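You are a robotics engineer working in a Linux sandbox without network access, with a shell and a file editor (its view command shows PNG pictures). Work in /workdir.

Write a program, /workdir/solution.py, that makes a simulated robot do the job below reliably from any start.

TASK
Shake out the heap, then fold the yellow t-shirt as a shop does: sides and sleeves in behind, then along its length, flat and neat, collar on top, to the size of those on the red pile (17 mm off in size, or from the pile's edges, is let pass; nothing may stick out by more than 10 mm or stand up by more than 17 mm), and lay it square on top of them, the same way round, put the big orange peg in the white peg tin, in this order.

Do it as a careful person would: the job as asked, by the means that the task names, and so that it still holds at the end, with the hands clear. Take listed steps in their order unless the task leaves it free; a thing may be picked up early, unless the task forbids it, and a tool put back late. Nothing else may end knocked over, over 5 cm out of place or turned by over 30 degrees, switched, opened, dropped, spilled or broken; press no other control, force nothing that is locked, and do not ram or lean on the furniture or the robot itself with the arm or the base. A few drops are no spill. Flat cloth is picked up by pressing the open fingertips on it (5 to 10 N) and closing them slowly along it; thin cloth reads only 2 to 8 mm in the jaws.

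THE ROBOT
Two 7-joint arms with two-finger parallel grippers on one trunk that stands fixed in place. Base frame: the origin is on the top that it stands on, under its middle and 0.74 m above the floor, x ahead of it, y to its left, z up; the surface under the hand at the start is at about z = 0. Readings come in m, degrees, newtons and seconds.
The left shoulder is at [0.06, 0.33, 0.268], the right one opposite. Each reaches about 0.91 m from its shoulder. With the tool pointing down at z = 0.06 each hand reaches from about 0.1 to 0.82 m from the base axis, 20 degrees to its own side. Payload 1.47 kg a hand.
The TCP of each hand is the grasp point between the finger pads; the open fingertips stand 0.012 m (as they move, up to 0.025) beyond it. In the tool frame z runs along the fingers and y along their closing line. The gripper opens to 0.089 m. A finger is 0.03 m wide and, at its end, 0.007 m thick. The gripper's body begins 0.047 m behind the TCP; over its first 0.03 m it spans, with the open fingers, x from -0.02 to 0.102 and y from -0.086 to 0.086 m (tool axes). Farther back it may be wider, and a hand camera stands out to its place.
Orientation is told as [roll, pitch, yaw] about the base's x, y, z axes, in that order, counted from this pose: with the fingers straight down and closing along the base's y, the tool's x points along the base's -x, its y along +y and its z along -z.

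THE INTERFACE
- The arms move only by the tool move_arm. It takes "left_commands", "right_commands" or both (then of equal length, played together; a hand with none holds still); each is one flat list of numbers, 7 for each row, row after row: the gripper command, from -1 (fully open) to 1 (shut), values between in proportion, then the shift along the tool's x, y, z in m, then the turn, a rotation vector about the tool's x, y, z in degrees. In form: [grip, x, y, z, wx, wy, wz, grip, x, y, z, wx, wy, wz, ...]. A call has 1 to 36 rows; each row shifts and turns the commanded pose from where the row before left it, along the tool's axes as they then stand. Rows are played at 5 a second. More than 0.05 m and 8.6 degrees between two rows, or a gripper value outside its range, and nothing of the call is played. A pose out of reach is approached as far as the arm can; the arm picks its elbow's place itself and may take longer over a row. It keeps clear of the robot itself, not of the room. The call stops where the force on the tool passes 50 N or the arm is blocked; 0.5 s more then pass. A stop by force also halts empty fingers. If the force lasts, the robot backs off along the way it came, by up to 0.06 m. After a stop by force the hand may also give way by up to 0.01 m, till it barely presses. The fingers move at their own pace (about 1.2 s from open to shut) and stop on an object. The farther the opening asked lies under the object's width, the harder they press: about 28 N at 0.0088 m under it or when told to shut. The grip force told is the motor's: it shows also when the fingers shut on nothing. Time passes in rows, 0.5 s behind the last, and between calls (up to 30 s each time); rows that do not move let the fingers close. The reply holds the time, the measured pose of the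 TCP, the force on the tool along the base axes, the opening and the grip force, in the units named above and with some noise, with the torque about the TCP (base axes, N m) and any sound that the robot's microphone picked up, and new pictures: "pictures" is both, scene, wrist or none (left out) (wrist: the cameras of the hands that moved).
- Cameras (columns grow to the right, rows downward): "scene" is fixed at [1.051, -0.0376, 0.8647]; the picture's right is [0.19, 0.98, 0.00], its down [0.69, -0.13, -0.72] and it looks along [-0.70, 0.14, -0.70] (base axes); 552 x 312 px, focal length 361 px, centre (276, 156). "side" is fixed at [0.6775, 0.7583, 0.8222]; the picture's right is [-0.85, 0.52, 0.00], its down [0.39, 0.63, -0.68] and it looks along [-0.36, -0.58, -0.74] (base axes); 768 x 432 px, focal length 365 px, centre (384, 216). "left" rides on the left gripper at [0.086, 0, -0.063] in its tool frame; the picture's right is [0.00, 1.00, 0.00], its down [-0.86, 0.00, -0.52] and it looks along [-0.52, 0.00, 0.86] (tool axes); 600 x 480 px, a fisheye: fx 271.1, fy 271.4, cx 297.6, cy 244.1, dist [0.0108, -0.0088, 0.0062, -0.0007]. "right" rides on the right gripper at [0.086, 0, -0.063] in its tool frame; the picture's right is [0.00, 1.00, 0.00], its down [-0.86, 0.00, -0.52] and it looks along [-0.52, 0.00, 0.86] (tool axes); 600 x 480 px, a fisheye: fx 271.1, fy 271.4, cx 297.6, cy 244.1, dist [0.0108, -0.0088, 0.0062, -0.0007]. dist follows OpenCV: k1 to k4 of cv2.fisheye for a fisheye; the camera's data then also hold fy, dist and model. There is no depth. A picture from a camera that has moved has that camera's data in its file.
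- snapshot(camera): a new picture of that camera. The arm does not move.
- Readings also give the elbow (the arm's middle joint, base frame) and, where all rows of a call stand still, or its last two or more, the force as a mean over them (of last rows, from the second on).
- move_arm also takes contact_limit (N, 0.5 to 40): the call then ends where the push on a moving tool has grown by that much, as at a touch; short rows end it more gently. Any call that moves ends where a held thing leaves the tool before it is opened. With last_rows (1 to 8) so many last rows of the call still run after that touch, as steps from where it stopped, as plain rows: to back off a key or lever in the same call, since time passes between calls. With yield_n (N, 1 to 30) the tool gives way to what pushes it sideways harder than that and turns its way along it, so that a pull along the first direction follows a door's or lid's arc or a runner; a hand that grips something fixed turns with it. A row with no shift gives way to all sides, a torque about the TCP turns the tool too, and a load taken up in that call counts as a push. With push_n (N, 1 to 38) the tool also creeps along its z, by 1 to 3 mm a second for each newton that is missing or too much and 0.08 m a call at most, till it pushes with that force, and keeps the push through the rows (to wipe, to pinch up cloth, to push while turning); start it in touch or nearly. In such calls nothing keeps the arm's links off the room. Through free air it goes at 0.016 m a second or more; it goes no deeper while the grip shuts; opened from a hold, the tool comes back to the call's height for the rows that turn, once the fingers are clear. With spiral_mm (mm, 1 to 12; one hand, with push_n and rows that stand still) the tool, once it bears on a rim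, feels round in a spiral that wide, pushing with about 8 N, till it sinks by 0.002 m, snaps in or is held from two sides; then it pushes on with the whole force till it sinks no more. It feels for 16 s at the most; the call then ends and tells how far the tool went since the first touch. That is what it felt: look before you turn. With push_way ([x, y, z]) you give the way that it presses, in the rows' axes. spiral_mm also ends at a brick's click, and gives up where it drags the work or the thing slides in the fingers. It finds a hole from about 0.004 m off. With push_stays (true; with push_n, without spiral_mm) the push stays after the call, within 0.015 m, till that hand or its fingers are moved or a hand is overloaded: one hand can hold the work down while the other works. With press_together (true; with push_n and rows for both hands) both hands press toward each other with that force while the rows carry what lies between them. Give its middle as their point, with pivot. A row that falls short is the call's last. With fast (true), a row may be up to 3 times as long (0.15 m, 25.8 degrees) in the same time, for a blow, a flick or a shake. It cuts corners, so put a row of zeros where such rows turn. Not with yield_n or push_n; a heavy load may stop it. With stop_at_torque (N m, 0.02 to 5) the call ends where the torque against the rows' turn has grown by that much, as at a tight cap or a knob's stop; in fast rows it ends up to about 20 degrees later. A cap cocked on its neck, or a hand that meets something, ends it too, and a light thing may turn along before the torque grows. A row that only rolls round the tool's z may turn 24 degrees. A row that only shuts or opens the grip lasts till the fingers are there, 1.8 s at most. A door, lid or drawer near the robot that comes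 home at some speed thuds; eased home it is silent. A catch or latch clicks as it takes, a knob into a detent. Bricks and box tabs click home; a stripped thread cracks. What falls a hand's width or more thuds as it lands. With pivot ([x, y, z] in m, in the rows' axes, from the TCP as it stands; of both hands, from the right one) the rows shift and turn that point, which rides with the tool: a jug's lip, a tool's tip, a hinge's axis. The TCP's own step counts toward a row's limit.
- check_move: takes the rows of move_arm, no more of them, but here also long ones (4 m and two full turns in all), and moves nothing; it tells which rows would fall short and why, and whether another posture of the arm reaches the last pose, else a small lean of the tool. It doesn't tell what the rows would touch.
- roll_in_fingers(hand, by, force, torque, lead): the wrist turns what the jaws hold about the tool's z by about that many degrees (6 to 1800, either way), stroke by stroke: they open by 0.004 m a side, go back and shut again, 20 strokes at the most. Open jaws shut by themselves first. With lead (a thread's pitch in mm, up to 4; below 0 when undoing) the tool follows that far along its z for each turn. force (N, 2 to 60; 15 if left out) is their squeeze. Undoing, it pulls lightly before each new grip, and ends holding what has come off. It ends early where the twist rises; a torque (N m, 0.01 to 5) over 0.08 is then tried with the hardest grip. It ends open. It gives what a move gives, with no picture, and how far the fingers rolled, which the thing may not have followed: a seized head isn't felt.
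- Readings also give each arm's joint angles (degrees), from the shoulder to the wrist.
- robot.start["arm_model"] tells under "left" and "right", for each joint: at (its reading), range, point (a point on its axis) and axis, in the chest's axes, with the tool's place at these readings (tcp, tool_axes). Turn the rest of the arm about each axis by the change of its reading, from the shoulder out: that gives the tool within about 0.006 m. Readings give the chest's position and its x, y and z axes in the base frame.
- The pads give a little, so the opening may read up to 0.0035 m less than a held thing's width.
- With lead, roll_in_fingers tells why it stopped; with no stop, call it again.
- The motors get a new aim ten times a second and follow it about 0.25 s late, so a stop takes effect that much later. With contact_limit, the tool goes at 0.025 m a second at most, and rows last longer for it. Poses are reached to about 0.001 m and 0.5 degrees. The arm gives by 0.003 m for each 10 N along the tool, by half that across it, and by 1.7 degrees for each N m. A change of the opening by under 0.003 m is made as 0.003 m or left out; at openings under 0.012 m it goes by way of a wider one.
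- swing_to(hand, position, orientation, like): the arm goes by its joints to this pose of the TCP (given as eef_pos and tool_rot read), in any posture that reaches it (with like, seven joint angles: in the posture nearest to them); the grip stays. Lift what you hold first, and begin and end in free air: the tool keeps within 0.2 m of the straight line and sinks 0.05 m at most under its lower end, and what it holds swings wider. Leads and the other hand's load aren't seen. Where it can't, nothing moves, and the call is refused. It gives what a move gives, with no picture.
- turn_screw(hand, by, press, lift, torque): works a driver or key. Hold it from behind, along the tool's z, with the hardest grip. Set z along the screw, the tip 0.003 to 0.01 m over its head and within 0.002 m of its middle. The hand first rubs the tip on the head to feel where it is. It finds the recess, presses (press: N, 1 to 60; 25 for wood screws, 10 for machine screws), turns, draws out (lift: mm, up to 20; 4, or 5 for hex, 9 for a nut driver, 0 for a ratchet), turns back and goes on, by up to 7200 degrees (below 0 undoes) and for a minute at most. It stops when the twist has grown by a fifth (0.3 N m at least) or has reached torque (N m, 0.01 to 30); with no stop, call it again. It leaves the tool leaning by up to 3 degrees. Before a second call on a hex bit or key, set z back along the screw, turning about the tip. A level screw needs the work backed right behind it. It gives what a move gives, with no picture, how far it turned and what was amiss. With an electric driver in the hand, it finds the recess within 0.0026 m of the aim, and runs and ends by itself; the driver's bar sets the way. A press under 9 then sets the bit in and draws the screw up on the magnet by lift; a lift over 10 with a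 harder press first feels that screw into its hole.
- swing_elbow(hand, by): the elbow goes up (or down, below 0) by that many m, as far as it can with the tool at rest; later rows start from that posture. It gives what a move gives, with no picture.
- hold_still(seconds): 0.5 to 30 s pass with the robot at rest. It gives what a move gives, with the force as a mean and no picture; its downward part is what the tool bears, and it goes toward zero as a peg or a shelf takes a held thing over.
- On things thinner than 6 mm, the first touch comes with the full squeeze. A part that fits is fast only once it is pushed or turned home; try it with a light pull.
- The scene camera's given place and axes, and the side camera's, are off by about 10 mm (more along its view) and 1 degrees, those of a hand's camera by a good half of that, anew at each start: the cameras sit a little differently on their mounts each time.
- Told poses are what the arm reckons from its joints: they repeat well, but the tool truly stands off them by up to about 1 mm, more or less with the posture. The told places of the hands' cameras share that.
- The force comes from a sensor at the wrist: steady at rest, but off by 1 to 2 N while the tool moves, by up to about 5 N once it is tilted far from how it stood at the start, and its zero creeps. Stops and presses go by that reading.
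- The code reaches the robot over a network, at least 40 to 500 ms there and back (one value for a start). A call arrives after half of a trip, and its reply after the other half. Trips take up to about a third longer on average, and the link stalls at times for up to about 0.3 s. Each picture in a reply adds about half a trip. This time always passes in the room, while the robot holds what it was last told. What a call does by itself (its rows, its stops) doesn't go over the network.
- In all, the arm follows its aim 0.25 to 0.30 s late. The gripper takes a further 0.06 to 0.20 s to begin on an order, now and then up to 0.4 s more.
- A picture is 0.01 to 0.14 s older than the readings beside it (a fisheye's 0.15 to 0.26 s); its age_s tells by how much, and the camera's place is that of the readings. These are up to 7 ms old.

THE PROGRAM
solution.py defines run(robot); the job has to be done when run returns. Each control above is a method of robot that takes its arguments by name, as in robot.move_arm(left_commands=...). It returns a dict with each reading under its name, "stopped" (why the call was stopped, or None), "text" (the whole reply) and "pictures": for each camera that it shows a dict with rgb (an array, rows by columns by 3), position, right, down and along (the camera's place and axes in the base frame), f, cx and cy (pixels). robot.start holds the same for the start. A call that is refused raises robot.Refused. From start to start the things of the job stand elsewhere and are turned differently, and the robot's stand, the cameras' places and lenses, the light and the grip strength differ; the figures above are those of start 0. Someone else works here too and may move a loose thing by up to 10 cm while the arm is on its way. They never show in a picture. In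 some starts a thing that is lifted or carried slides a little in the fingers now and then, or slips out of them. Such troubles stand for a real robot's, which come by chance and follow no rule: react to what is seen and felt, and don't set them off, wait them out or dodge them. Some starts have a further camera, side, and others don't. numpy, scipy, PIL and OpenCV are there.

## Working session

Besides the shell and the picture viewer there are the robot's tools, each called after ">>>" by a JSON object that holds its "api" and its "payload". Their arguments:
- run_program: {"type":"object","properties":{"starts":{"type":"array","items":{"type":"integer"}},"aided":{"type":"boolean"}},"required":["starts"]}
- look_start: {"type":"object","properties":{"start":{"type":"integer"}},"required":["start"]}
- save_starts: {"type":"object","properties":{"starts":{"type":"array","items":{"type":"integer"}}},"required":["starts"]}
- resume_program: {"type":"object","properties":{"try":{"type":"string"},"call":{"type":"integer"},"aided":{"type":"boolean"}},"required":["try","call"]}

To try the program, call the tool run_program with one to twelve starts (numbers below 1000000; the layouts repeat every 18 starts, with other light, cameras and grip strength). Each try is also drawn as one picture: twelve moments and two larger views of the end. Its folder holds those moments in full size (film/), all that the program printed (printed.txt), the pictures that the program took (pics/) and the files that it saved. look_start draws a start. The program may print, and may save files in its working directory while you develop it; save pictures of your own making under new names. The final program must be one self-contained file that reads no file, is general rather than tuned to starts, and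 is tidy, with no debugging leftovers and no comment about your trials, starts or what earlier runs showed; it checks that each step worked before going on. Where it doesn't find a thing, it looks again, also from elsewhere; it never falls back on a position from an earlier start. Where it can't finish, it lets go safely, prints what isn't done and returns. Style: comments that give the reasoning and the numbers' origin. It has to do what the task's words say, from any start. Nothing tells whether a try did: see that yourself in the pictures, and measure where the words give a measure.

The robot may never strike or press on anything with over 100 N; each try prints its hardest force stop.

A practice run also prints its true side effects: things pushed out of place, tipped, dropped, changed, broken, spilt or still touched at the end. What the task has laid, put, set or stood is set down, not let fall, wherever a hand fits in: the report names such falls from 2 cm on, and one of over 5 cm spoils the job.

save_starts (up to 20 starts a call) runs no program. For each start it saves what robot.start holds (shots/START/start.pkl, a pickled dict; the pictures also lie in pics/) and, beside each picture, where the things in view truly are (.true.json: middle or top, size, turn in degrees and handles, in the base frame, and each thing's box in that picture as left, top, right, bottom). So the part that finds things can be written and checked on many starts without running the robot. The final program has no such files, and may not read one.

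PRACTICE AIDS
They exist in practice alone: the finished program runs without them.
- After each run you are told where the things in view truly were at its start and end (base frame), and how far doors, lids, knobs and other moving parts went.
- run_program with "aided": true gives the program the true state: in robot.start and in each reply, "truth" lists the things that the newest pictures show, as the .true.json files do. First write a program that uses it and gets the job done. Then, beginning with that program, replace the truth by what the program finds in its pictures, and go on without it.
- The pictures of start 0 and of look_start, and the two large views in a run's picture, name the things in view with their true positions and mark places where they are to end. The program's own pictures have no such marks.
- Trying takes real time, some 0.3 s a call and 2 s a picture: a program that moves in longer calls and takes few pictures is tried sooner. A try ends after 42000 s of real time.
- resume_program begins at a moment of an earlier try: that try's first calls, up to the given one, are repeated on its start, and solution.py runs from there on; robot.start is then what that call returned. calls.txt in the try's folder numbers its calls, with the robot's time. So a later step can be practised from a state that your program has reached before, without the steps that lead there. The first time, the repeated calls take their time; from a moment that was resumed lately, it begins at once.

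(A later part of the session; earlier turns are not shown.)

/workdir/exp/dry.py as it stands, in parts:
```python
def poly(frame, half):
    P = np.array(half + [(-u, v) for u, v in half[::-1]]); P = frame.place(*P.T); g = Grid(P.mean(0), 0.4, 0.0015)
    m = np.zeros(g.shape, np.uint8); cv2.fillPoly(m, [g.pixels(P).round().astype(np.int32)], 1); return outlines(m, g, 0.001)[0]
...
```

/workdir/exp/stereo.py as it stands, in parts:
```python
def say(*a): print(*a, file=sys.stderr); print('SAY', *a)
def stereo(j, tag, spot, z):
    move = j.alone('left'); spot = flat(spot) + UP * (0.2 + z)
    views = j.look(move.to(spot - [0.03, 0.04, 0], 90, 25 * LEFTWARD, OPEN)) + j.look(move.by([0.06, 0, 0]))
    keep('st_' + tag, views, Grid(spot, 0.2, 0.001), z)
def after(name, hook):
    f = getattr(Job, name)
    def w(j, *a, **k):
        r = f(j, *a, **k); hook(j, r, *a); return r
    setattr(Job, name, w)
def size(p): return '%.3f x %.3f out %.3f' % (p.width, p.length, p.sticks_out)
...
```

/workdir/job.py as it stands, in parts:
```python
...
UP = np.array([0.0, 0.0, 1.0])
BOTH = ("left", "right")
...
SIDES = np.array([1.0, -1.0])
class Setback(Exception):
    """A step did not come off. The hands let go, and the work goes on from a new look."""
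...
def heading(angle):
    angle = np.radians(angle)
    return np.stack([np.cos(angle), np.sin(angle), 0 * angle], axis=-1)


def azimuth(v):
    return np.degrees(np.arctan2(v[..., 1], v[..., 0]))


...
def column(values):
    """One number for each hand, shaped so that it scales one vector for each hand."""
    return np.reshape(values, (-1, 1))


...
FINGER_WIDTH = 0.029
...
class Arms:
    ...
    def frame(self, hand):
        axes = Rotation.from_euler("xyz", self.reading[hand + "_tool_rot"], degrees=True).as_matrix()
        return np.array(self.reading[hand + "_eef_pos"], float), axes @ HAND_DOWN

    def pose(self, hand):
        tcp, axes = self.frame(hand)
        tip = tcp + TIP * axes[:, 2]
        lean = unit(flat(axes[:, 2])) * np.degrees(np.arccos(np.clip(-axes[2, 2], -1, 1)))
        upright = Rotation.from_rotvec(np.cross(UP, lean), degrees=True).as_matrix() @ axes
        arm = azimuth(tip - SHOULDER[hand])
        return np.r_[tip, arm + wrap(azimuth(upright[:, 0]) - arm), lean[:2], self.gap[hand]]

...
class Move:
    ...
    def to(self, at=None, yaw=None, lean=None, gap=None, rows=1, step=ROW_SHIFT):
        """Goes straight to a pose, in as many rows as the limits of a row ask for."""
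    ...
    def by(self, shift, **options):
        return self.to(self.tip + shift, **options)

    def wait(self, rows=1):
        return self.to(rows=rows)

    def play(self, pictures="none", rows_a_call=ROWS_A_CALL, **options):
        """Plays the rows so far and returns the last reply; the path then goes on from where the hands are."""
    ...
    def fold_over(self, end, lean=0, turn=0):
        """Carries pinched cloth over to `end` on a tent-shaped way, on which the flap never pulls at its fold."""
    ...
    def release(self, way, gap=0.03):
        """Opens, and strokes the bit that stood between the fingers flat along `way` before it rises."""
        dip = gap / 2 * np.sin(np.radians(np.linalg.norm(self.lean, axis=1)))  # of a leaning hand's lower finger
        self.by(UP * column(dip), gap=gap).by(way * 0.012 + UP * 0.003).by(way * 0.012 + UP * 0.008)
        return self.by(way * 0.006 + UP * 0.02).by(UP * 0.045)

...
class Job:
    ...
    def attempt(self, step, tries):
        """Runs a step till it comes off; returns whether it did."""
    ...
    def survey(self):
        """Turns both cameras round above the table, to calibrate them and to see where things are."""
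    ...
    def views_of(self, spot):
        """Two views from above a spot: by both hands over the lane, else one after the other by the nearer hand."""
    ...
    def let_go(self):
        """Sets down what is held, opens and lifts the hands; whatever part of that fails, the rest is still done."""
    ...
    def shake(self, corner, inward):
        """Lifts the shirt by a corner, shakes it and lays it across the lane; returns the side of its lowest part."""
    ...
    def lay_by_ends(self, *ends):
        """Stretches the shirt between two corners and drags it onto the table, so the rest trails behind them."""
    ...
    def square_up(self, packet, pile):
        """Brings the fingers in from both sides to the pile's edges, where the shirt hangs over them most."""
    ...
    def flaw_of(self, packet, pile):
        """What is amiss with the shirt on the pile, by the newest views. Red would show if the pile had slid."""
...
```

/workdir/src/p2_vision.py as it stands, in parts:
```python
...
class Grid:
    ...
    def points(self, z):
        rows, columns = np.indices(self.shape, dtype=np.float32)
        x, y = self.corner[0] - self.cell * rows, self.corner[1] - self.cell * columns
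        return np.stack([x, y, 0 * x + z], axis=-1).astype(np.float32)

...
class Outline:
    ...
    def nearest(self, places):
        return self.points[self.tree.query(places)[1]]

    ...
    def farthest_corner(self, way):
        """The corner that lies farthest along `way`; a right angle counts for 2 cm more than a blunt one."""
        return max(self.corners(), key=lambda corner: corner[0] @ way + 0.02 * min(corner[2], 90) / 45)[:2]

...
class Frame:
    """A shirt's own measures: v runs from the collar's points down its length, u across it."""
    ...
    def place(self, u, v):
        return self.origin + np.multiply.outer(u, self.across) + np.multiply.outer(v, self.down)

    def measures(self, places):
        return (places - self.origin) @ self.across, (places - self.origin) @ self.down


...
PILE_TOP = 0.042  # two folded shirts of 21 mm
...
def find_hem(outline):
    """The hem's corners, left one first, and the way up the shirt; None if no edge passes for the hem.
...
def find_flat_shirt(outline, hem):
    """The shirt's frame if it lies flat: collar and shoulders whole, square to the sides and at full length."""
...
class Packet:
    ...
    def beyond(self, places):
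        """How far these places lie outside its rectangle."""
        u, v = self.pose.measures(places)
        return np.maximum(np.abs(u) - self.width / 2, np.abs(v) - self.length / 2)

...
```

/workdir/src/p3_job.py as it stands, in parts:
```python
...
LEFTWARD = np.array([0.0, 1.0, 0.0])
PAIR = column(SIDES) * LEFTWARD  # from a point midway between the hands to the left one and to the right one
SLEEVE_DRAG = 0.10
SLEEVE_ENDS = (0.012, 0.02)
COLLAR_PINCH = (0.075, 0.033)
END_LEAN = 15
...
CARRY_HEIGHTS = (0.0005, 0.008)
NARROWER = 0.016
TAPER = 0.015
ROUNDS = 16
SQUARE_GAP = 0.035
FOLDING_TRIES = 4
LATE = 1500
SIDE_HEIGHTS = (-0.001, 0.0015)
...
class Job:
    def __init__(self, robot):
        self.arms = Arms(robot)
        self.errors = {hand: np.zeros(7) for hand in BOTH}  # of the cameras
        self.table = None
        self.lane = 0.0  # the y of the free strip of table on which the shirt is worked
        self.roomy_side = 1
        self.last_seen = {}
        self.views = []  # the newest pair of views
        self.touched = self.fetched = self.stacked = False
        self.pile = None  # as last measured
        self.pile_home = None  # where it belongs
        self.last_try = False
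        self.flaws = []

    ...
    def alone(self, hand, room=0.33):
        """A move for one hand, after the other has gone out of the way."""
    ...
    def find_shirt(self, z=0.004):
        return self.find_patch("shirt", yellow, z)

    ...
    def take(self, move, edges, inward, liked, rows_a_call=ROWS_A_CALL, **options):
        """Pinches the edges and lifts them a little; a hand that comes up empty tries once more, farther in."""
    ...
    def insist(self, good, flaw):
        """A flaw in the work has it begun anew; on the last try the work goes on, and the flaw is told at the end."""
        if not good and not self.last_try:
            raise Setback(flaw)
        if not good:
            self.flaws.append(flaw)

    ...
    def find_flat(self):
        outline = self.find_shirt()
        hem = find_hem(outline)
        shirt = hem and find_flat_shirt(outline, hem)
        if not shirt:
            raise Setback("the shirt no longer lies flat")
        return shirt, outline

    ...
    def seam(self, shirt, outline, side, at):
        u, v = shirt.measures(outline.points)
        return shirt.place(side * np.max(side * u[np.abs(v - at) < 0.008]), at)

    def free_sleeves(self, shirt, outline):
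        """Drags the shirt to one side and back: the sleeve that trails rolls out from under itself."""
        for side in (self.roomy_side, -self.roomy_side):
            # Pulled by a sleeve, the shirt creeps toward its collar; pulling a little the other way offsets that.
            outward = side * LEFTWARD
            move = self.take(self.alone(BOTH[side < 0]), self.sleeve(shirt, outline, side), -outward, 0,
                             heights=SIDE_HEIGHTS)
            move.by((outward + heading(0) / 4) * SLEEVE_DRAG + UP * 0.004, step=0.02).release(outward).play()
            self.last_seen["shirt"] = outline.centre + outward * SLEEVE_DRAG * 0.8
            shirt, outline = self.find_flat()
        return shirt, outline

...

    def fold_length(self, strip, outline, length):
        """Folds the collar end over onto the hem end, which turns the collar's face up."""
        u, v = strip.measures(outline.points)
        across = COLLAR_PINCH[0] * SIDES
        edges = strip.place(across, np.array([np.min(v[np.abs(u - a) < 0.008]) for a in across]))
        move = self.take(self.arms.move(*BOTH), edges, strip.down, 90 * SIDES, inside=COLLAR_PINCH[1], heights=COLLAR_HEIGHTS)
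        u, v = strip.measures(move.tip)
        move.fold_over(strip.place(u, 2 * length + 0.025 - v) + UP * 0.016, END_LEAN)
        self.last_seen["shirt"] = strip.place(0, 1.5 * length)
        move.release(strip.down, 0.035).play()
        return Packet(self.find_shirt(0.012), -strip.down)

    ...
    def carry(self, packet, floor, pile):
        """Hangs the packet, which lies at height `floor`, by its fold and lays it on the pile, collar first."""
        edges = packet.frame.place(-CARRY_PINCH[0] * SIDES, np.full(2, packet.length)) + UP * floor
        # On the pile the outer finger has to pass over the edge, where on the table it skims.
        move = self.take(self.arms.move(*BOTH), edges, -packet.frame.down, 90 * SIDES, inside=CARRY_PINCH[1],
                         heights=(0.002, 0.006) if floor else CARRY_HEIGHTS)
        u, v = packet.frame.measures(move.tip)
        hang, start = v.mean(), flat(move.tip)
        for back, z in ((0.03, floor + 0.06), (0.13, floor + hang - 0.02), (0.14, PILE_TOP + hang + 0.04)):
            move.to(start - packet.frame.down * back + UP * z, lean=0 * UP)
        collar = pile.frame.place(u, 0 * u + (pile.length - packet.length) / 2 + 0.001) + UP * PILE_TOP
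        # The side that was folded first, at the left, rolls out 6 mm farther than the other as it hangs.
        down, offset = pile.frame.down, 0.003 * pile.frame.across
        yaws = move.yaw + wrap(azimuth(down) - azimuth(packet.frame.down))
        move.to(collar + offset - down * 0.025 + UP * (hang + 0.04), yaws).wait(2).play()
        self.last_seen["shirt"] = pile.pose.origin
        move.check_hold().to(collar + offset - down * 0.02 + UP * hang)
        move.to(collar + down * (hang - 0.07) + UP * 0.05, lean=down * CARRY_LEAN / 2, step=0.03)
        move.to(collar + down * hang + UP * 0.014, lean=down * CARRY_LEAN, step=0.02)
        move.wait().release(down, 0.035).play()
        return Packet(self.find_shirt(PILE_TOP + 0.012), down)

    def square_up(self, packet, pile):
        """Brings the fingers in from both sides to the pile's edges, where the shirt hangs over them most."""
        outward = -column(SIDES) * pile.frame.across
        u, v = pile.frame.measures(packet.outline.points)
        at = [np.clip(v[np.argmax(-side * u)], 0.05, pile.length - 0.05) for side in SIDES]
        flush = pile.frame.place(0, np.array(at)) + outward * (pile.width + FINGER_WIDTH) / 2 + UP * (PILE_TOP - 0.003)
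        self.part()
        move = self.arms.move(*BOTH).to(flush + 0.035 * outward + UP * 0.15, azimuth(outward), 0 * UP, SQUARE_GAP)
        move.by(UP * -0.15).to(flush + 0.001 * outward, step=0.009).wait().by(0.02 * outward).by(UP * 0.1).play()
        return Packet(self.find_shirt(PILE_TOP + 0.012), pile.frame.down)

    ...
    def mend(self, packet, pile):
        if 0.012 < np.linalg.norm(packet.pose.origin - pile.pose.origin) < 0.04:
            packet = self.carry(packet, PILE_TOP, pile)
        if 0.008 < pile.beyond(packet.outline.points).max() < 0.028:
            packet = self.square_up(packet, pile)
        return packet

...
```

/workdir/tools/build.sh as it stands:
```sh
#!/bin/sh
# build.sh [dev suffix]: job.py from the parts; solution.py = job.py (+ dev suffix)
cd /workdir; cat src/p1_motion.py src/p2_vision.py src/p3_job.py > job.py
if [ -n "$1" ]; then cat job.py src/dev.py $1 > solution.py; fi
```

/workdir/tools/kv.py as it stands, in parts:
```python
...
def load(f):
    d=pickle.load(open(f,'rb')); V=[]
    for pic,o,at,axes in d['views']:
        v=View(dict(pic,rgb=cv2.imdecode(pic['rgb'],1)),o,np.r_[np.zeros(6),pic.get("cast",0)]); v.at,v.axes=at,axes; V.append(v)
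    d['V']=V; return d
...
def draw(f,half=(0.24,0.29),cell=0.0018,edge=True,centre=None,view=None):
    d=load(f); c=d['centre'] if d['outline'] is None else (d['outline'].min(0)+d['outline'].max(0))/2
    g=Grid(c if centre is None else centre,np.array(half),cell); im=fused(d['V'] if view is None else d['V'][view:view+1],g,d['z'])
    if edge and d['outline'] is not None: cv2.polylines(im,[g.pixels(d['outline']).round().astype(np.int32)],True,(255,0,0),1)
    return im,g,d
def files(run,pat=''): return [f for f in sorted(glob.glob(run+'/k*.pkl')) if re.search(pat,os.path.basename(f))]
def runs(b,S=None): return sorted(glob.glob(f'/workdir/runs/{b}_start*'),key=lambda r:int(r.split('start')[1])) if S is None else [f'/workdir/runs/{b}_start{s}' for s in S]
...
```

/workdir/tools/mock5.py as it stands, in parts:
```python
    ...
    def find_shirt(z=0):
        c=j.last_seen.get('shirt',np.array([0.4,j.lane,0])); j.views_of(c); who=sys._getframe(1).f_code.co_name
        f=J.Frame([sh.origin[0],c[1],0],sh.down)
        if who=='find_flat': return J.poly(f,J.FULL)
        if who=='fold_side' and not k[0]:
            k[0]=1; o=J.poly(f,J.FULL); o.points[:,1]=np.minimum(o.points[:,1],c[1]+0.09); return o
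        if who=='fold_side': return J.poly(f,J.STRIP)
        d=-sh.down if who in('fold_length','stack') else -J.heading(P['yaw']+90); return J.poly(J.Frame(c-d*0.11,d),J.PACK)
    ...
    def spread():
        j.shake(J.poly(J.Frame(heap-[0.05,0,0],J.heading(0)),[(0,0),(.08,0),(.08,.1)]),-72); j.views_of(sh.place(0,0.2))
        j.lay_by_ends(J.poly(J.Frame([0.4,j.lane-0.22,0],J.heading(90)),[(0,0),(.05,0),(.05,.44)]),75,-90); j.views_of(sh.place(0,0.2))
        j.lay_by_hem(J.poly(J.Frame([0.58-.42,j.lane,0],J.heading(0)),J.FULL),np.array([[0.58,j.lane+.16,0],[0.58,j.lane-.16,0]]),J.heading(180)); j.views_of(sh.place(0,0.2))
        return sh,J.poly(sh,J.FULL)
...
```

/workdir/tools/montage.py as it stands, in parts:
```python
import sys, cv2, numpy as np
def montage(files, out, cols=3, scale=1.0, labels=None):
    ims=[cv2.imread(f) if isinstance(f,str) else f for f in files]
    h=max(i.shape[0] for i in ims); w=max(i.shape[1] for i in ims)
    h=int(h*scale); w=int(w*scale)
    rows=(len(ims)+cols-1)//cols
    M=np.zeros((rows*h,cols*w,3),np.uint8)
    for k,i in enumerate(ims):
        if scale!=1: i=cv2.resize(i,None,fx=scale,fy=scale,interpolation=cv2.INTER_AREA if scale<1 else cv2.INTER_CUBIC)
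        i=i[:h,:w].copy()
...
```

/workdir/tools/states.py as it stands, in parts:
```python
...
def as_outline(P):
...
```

View /workdir/view/a.png

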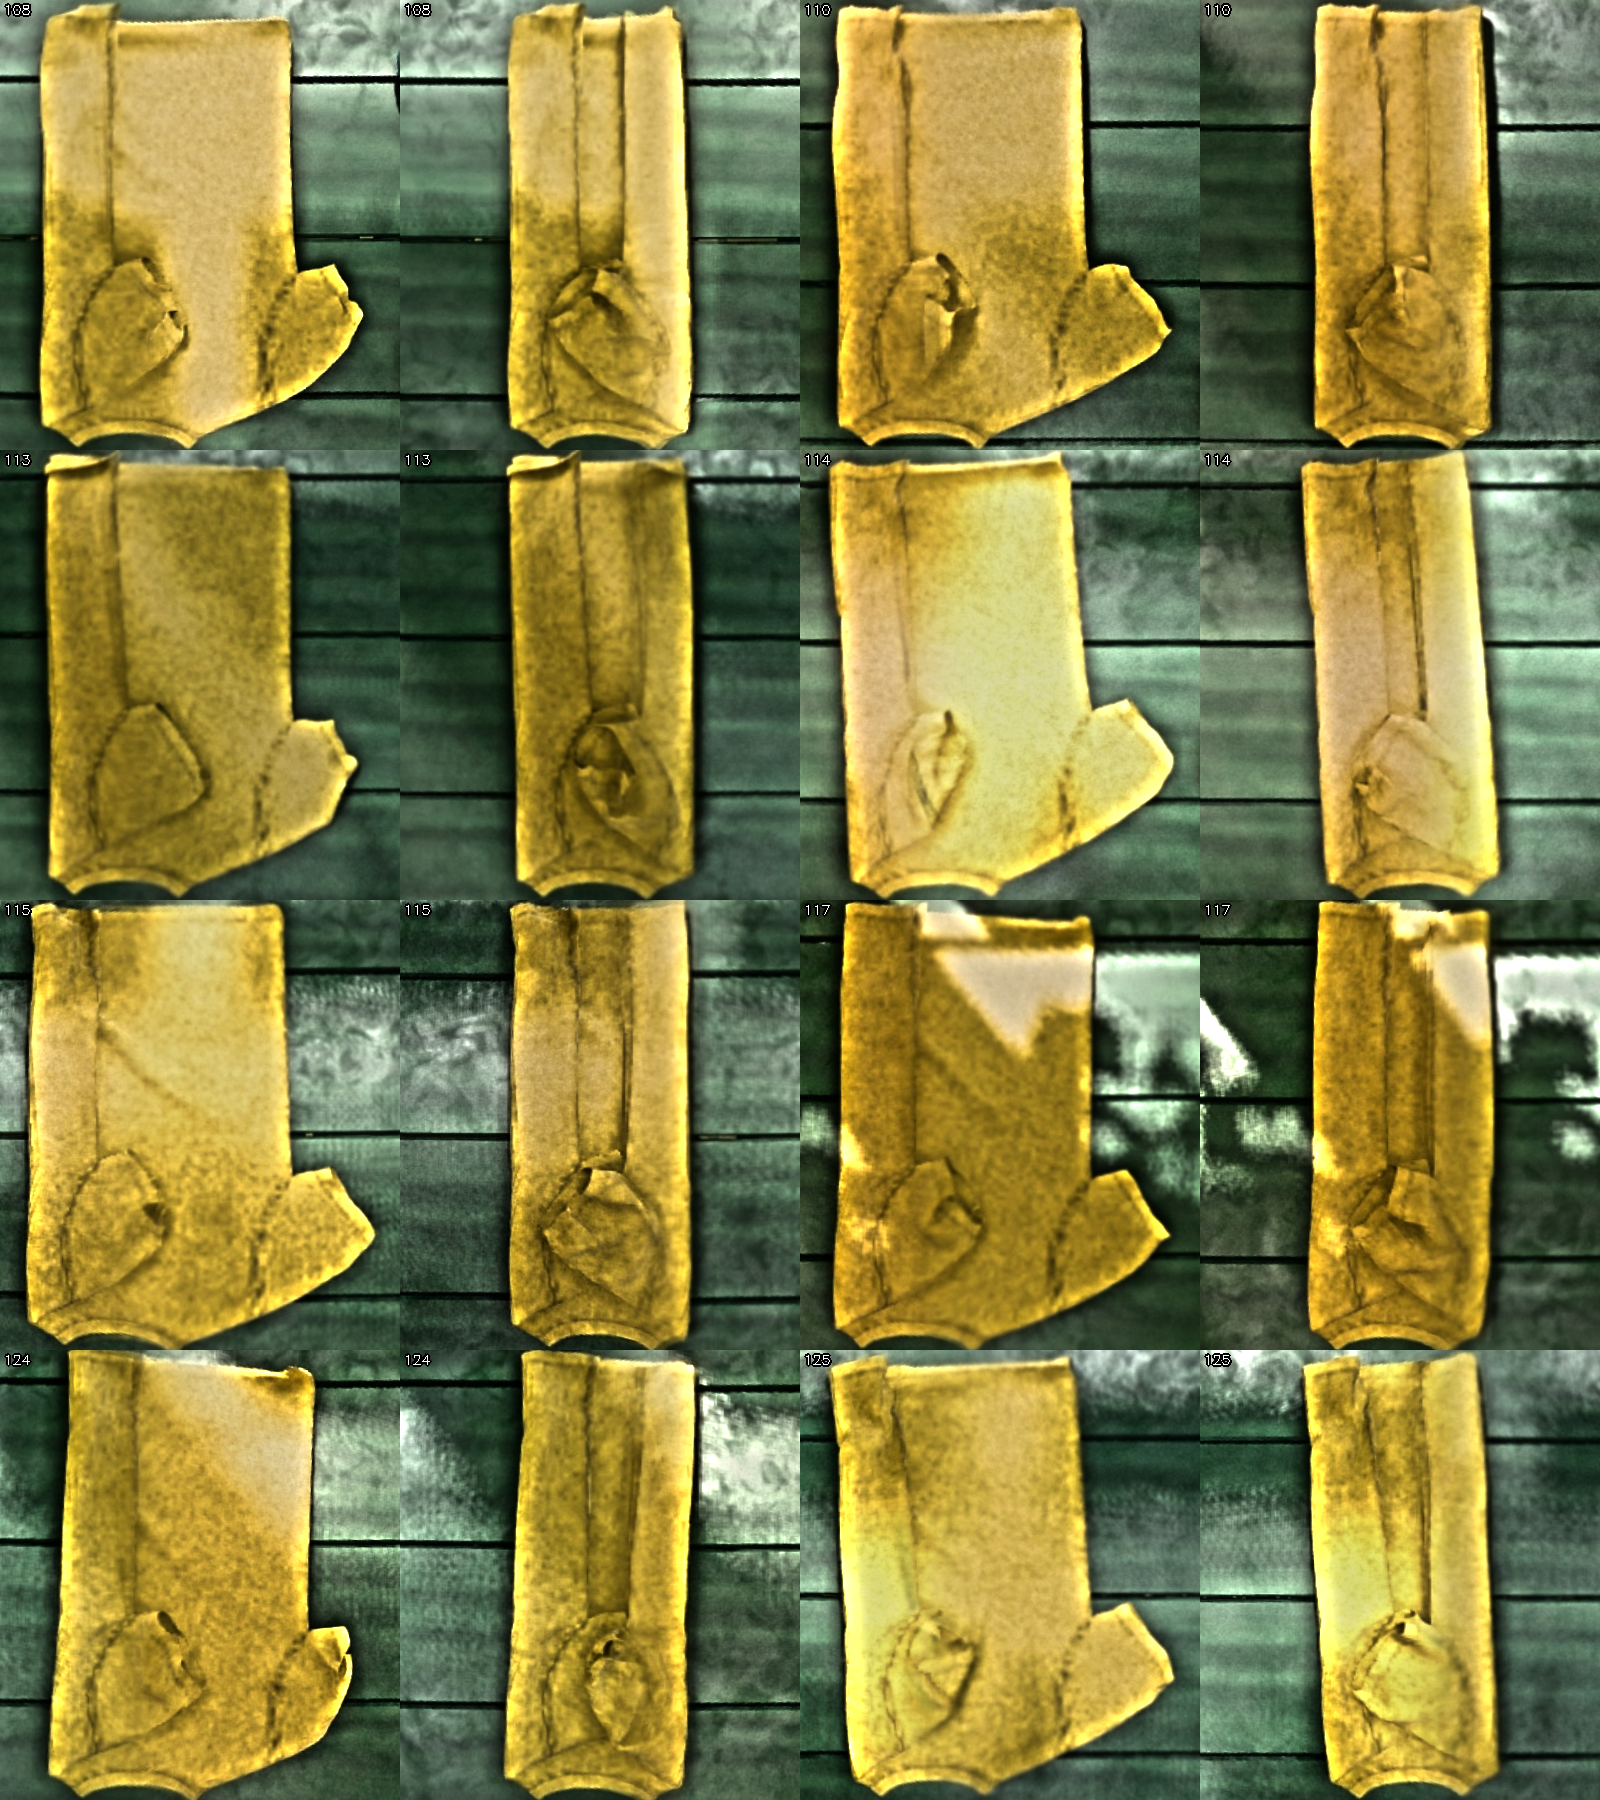

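```bash
cd /workdir/tools; cat > slv.py <<'E'
from kv import *
def enh(im):
    lg=np.log(cv2.cvtColor(im,cv2.COLOR_BGR2GRAY).astype(np.float32)+20); hp=lg-cv2.GaussianBlur(lg,(0,0),12)
    return np.clip(im*np.exp(1.5*hp)[...,None]*0.85,0,255).astype(np.uint8)
from states import as_outline
if __name__=='__main__':
  ims=[];L=[]
  for r in runs(sys.argv[1],list(map(int,sys.argv[2:])) or None):
    F=files(r); ff=[i for i,f in enumerate(F) if 'find_flat' in f]
    if len(ff)<2: continue
    for f in F[ff[0]-1:ff[0]+2]:
        d=load(f); o=as_outline(d['outline']); h=find_hem(o); sh=h and find_flat_shirt(o,h)
        c=sh.place(0,0.13) if sh else o.centre-[0.07,0,0]
        im,g,d=draw(f,half=(0.095,0.25),cell=0.0009,edge=False,centre=c)
        t=''
        if sh:
            u,v=sh.measures(o.points); t=' '.join('%.0f'%(1e3*np.max(s*u)) for s in SIDES)
        ims.append(enh(im)); L.append(r.split('start')[1]+' '+t)
  montage(ims,'/workdir/view/a.png',3,1.0,L)
E
python3 slv.py 023 108 110 113 114 115 117 124 125
```

```text
(no output)
```

View /workdir/view/a.png

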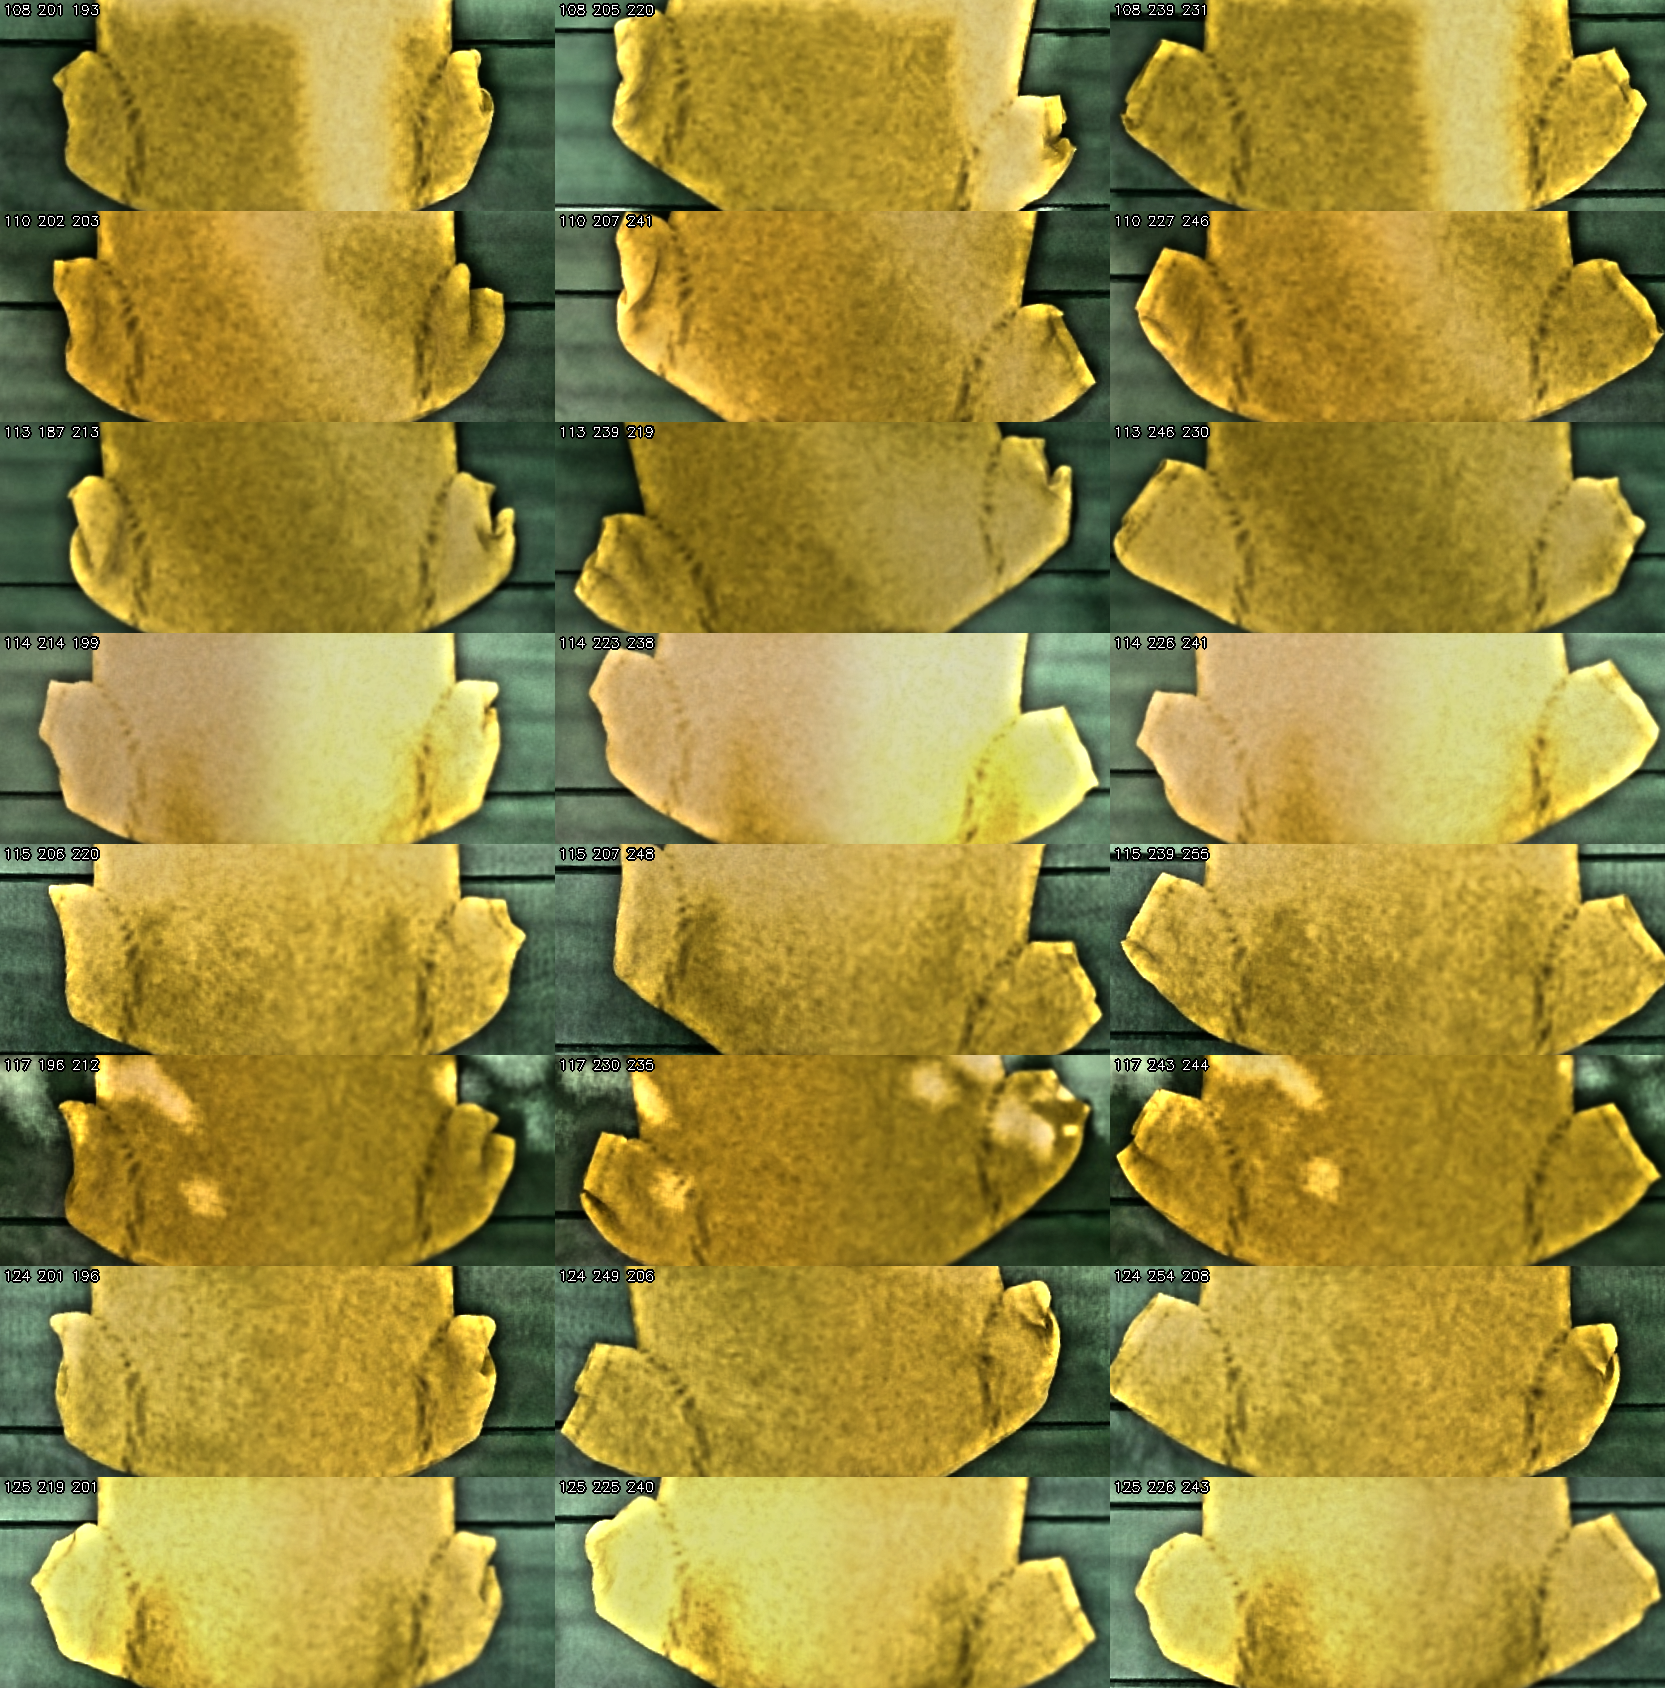

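```bash
cd /workdir; python3 - <<'E'
s=open('src/p3_job.py').read()
a=s.index('    def free_sleeves('); b=s.index('    def fold_length(')
s=s[:a]+'''    def drag(self, shirt, outline, side, lift):
        """Drags the shirt by one sleeve, so that the other one rolls out from under itself as it trails.

        With `lift`, the second hand holds the trailing shoulder up at first, and that sleeve hangs free.
        """
        # Pulled by a sleeve, the shirt creeps toward its collar; pulling a little the other way offsets that.
        outward = side * LEFTWARD
        way = (outward + heading(0) / 4) * SLEEVE_DRAG
        sleeve = self.sleeve(shirt, outline, side)
        if lift:
            edges = np.array([sleeve, outline.nearest(shirt.place(-side * 0.15, 0.05))])[::side]
            inward = np.array([-outward, heading(azimuth(shirt.down) + 30 * side)])[::side]
            move = self.take(self.arms.move(*BOTH), edges, inward, [0, -90 * side][::side], heights=SIDE_HEIGHTS)
            raised = column([0, 1][::side]) * (UP * SHOULDER_LIFT + outward * 0.008)
            move.by(raised, step=0.03).wait().by(way - raised + UP * 0.004, step=0.02).release(-inward).play()
        else:
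            move = self.take(self.alone(BOTH[side < 0]), sleeve, -outward, 0, heights=SIDE_HEIGHTS)
            move.by(way + UP * 0.004, step=0.02).release(outward).play()
        self.last_seen["shirt"] = outline.centre + 0.8 * way
        return self.find_flat()

    def free_sleeves(self, shirt, outline):
        """Hung by its hem, the shirt comes down on its sleeves' tips. One drag to each side frees them."""
        shirt, outline = self.drag(shirt, outline, self.roomy_side, lift=False)
        # The pinch has pressed the first sleeve's tuck too tight for it to roll out by itself.
        return self.drag(shirt, outline, -self.roomy_side, lift=True)

    # ----- folding -----

    def fold_side(self, shirt, outline, side, line):
        """Folds one side and its sleeve onto the back, so that the fold's outer edge comes to lie at u = line."""
        u, v = shirt.measures(outline.points)
        at = np.max(v[np.abs(side * u - 0.12) < 0.01]) - 0.045
        # The hand of that side takes the sleeve; the other one reaches past it to the side seam.
        edges = np.array([self.sleeve(shirt, outline, side), self.seam(shirt, outline, side, at)])[::side]
        ready = edges + UP * 0.14
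        ready[int(side > 0), 1] = self.lane - side * 0.08
        move = self.take(self.arms.move(*BOTH).to(ready, 0, 0 * UP), edges, -side * shirt.across, 0,
                         heights=SIDE_HEIGHTS)
        # The bend takes up 8 mm more cloth than a sharp crease would.
        u, v = shirt.measures(move.tip)
        lines = line - side * TAPER * (v - 0.11)
        heights = column([SLEEVE_ENDS[side != self.first_side], 0.012][::side])
        move.fold_over(shirt.place(2 * lines + side * 0.008 - u, v) + UP * heights, 30,
                       azimuth(shirt.down) - move.yaw)
        move.release(-side * shirt.across).play()
        outline = self.find_shirt(0.006)
        u, v = shirt.measures(outline.points)
        edge = np.median(u[(side * u > 0) & (v > 0.06) & (v < 0.2)])
        self.insist(abs(edge - line) < 0.015 and np.max(side * (u - edge)) < 0.018, "a side is not folded in cleanly")
        return outline, edge

    def fold_sides(self, shirt, outline, width):
        """The flatter, and so longer, sleeve goes in first: a rumple under the second one would raise a hump."""
        u, _ = shirt.measures(outline.points)
        first = self.first_side = 1 if u.max() > -u.min() else -1
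        outline, edge = self.fold_side(shirt, outline, first, first * width / 2)
        outline, _ = self.fold_side(shirt, outline, -first, edge - first * width)
        u, v = shirt.measures(outline.points)
        body = (v > 0.06) & (v < 0.34)
        slope, middle = np.mean([np.polyfit(v[body & (side * u > 0)], u[body & (side * u > 0)], 1) for side in SIDES], axis=0)
        return Frame(shirt.place(middle, v.min()), shirt.down + slope * shirt.across), outline

'''+s[b:]
s=s.replace('''        self.roomy_side = 1
''','''        self.roomy_side = self.first_side = 1
''')
s=s.replace('''        # The side that was folded first, at the left, rolls out 6 mm farther than the other as it hangs.
        down, offset = pile.frame.down, 0.003 * pile.frame.across
''','''        # The side that was folded first rolls out 6 mm farther than the other as it hangs.
        down, offset = pile.frame.down, 0.003 * self.first_side * pile.frame.across
''')
s=s.replace('SLEEVE_DRAG = 0.10\n','SLEEVE_DRAG = 0.10\nSHOULDER_LIFT = 0.07\n').replace('NARROWER = 0.016','NARROWER = 0.020')
s=s.replace('''        if 0.012 < np.linalg.norm(packet.pose.origin - pile.pose.origin) < 0.04:
            packet = self.carry(packet, PILE_TOP, pile)
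''','''        if 0.015 < np.linalg.norm(packet.pose.origin - pile.pose.origin) < 0.04:
            packet = self.carry(packet, PILE_TOP, pile)
''')
s=s.replace('''outward * (pile.width + FINGER_WIDTH) / 2 + UP * (PILE_TOP - 0.003)''','''outward * (pile.width + FINGER_WIDTH) / 2 + UP * (PILE_TOP + 0.002)''')
s=s.replace('''.to(flush + 0.001 * outward, step=0.009)''','''.to(flush - SQUARE_IN * outward, step=0.009)''')
s=s.replace('SQUARE_GAP = 0.035\n','SQUARE_GAP = 0.035\nSQUARE_IN = 0.005\n')
open('src/p3_job.py','w').write(s)
E
sh tools/build.sh; cat tools/mock.py | head -90; sed -n 1,30p exp/dry.py
```

```text
"""kinematic mock: checks row limits and rough reach"""
import sys,pickle,json,os,numpy as np
sys.path.insert(0,'/workdir'); sys.path.insert(0,'/workdir/tools')
from base import *; from layouts import lay
class Mock:
    class Refused(Exception): pass
    def __init__(s,n,hook=None):
        s.start=pickle.load(open(f'/workdir/shots/{n%18}/start.pkl','rb')); s.T=lay(n%18); s.hook=hook
        s.T.setdefault('teal swim shorts',{'name':'teal swim shorts','centre':[0.595,-0.5,0]})
        s.st={k:v for k,v in s.start.items() if k!='arm_model'}; s.start['truth']=s.truth(); s.n=0; s.j={}
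        s.kin={h:Kin(s.start['arm_model'][h],np.array(s.start['chest position'])) for h in HANDS}
        s.q={h:np.radians(s.start[h+'_joint angles']) for h in HANDS}
    def truth(s): return [t for k,t in s.T.items() if not k.endswith('_low')]
    def out(s,dt):
        s.n+=1
        if s.hook: s.hook(s)
        s.st['clock']+=dt; return {**s.st,'text':'','stopped':None,'truth':s.truth()}
    def swing_to(s,hand,position,orientation,like):
        s.st[hand+'_eef_pos']=position; s.st[hand+'_tool_rot']=orientation; s.q[hand]=np.radians(like); s.j[hand]=like[6]; assert abs(like[6]-wrist_turn(hand,position,rpy(*orientation)))<30,(like,wrist_turn(hand,position,rpy(*orientation))); return s.out(5)
    def move_arm(s,left_commands=None,right_commands=None,fast=False,**k):
        for h,c in (('left',left_commands),('right',right_commands)):
            if c is None: continue
            c=np.array(c).reshape(-1,7); assert 1<=len(c)<=36
            p=np.array(s.st[h+'_eef_pos'],float); R=rpy(*s.st[h+'_tool_rot']); worst=0
            for r in c:
                m=3 if fast else 1
                assert np.linalg.norm(r[1:4])<=0.05*m+1e-9 and np.linalg.norm(r[4:])<=8.6*m+1e-9 and abs(r[0])<=1,r
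                p=p+R@r[1:4]; R=R@Rot.from_rotvec(r[4:],degrees=True).as_matrix()
                e=stretch(h,p,R); j=wrist_turn(h,p,R); s.j[h]+=(j-s.j[h]+180)%360-180
                bad=max(e-0.643,0.105-e,(abs(s.j[h])-170)/1000)
                if bad>worst: worst=bad; wp=p,round(e,3),round(s.j[h])
            if worst: print('MOCK call',s.n+1,h,*wp,file=sys.stderr)
            s.st[h+'_eef_pos']=p.round(4).tolist(); s.st[h+'_tool_rot']=to_rpy(R).round(2).tolist(); s.st[h+'_joint angles']=np.degrees(s.q[h]).tolist()
        return s.out(len(left_commands or right_commands)/7*0.2+1)
def poly(frame, half):
    P = np.array(half + [(-u, v) for u, v in half[::-1]]); P = frame.place(*P.T); g = Grid(P.mean(0), 0.4, 0.0015)
    m = np.zeros(g.shape, np.uint8); cv2.fillPoly(m, [g.pixels(P).round().astype(np.int32)], 1); return outlines(m, g, 0.001)[0]
FULL = [(0, .014), (.051, 0), (.155, .058), (.24, .128), (.187, .203), (.158, .183), (.165, .385)]
STRIP = [(0, .014), (.051, 0), (.093, .024), (.093, .385)]
PACK = [(0, .014), (.051, 0), (.093, .024), (.093, .225)]
Move.check_hold = lambda self: self
def attempt(name, f, *a):
    print('==', name)
    try: return f(*a)
    except Setback as s: print('FAIL', name, s); print('FAIL', name, str(s)[:80], file=sys.stderr); a_job[0].let_go()
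a_job = []
def main(robot):
    global LENGTH_FOLD
    j = Job(robot); a_job[:] = [j]; j.survey(); pile = j.find_pile(); lane = j.lane
    look = lambda: j.arms.move(*BOTH).to(np.array([0.39, lane, 0.26]) + 0.13 * PAIR, 90 * SIDES, 12 * PAIR, OPEN).play()
    look(); attempt('hem', j.lay_by_hem, np.array([[0.26, lane + 0.163, 0], [0.26, lane - 0.163, 0]]), heading(0)); look()
    sh = Frame([min(0.585, j.table.far_edge - 0.015), lane, 0], heading(180))
    for side in (1, -1): attempt('side%d' % side, j.fold_side, sh, poly(sh, FULL), side, side * 0.093); look()
    LENGTH_FOLD = 'collar'; attempt('collar', j.fold_length, sh, poly(sh, STRIP), 0, 0.225); look()
    LENGTH_FOLD = 'hem'; attempt('length', j.fold_length, sh, poly(sh, STRIP), 0, 0.225); look()
    j.find_shirt = lambda z: poly(pile.frame, PACK)
    attempt('stack', j.stack, Packet(poly(sh, PACK), sh.down))
    attempt('peg', j.put_peg_away)
```

```bash
cd /workdir; python3 - <<'E'
s=open('tools/mock5.py').read()
s=s.replace("j.shake(J.poly(J.Frame(heap-[0.05,0,0],J.heading(0)),[(0,0),(.08,0),(.08,.1)]),-72)","j.shake(*J.poly(J.Frame(heap-[0.05,0,0],J.heading(0)),[(0,0),(.08,0),(.08,.1)]).farthest_corner(J.heading(-72)))")
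s=s.replace("j.lay_by_ends(J.poly(J.Frame([0.4,j.lane-0.22,0],J.heading(90)),[(0,0),(.05,0),(.05,.44)]),75,-90); j.views_of(sh.place(0,0.2))","o=J.poly(J.Frame([0.4,j.lane-0.22,0],J.heading(90)),[(0,0),(.05,0),(.05,.44)]); j.lay_by_ends(o.farthest_corner(J.heading(75)),o.farthest_corner(J.heading(-90))); j.views_of(sh.place(0,0.2))\n        if j.lane<0: j.shake(np.array([0.27,j.lane-0.22,0]),J.heading(60)); j.views_of(sh.place(0,0.2))")
s=s.replace("o.points[:,1]=np.minimum(o.points[:,1],c[1]+0.09)","o.points[:,1]=c[1]+j.first_side*np.minimum(j.first_side*(o.points[:,1]-c[1]),0.087)")
open('tools/mock5.py','w').write(s)
E
cat exp/stereo.py > exp/e024.py; cat >> exp/e024.py <<'E'
ROUNDS = 12
def report(j, tag, p, pile):
    u, v = pile.pose.measures(p.outline.points)
    say(tag, 'first', j.first_side, size(p), 'ext %.3f' % p.extent[0], 'over', np.round(1e3 * np.array([-u.min() - pile.width / 2, u.max() - pile.width / 2, -v.min() - pile.length / 2, v.max() - pile.length / 2])), 'top', _TRUTH.get('Y', {}).get('top_z'), j.flaw_of(p, pile) or '')
Job.carry = Job.carry.__closure__[0].cell_contents
def mend(j, p, pile):
    report(j, 'laid', p, pile); stereo(j, 'stack', p.pose.origin, 0.06)
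    if 0.004 < pile.beyond(p.outline.points).max() < 0.03:
        p = j.square_up(p, pile); report(j, 'squared', p, pile); stereo(j, 'squared', p.pose.origin, 0.06)
    return p
Job.mend = mend
def h_drag(j, r, *a):
    u, v = r[0].measures(r[1].points); say('tips %.3f %.3f' % (u.max(), -u.min()), 't', int(j.arms.reading['clock']))
after('drag', h_drag)
def main(robot):
    global SHOULDER_LIFT
    j = Job(robot); j.survey(); j.last_try = True
    SHOULDER_LIFT = 0.07 if START % 2 else 0.09
    j.attempt(j.fold_and_stack, 1)
    say('peg', j.attempt(j.put_peg_away, 4))
    j.stacked = False; SHOULDER_LIFT = 0.05 if START % 2 else 0.07
    _fs = j.free_sleeves
    def fs(*a):
        if j.arms.reading['clock'] > 760: raise Setback('late')
        return _fs(*a)
    j.free_sleeves = fs
    j.attempt(j.fold_and_stack, 1)
    j.attempt(j.return_pile, 3); j.let_go()
E
sh tools/build.sh exp/e024.py; python3 tools/mock5.py 0 10 12 17 14 2>&1 | grep -v "push" | cut -c1-170
```

```text
== 0 lane 0.00
   stance left [0.24 0.23 0.  ] skew -15 [-11. -11.   0.] span 0.152
   stance right [0.56 0.16 0.  ] skew 0 [ 5. -0.  0.] span 0.620
   stance left [ 0.56 -0.16  0.  ] skew 0 [ 5. -0. -0.] span 0.621
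   clock 394 calls 157
== 10 lane 0.10
   stance left [0.26 0.33 0.  ] skew 0 [-5. -0.  0.] span 0.154
   stance left [0.18 0.33 0.  ] skew 0 [-15. -26.   0.] span 0.156
   stance left [0.26 0.33 0.  ] skew 0 [-5.  0. -0.] span 0.154
   stance right [0.5  0.26 0.  ] skew 0 [15. -0.  0.] span 0.635
   stance left [0.14 0.17 0.  ] skew 0 [ 0. 15. -0.] span 0.168
   stance left [0.26 0.39 0.04] skew 0 [  0. -10.  -0.] span 0.154
   clock 385 calls 152
== 12 lane -0.17
   stance right [ 0.27 -0.38  0.  ] skew 0 [-4.  3.  0.] span 0.165
   stance right [ 0.24 -0.39  0.  ] skew 0 [-5.  9.  0.] span 0.149
   stance left [ 0.56 -0.33  0.  ] skew -30 [ 26. -15.  -0.] span 0.624
   stance right [ 0.19 -0.24  0.  ] skew 0 [ -0. -20.   0.] span 0.152
   clock 414 calls 167
== 17 lane 0.15
   stance left [0.24 0.37 0.  ] skew 0 [ -8. -13.   0.] span 0.161
   stance right [0.56 0.31 0.  ] skew 15 [29.  8. -0.] span 0.633
   stance left [0.19 0.22 0.  ] skew 0 [ 0. 15. -0.] span 0.148
   clock 360 calls 142
== 14 lane 0.10
   stance left [0.23 0.32 0.  ] skew 0 [-10. -17.   0.] span 0.153
   stance right [0.55 0.26 0.  ] skew 0 [25. -0.  0.] span 0.631
   stance left [0.19 0.17 0.  ] skew 0 [ 0. 10. -0.] span 0.166
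   clock 392 calls 156
```

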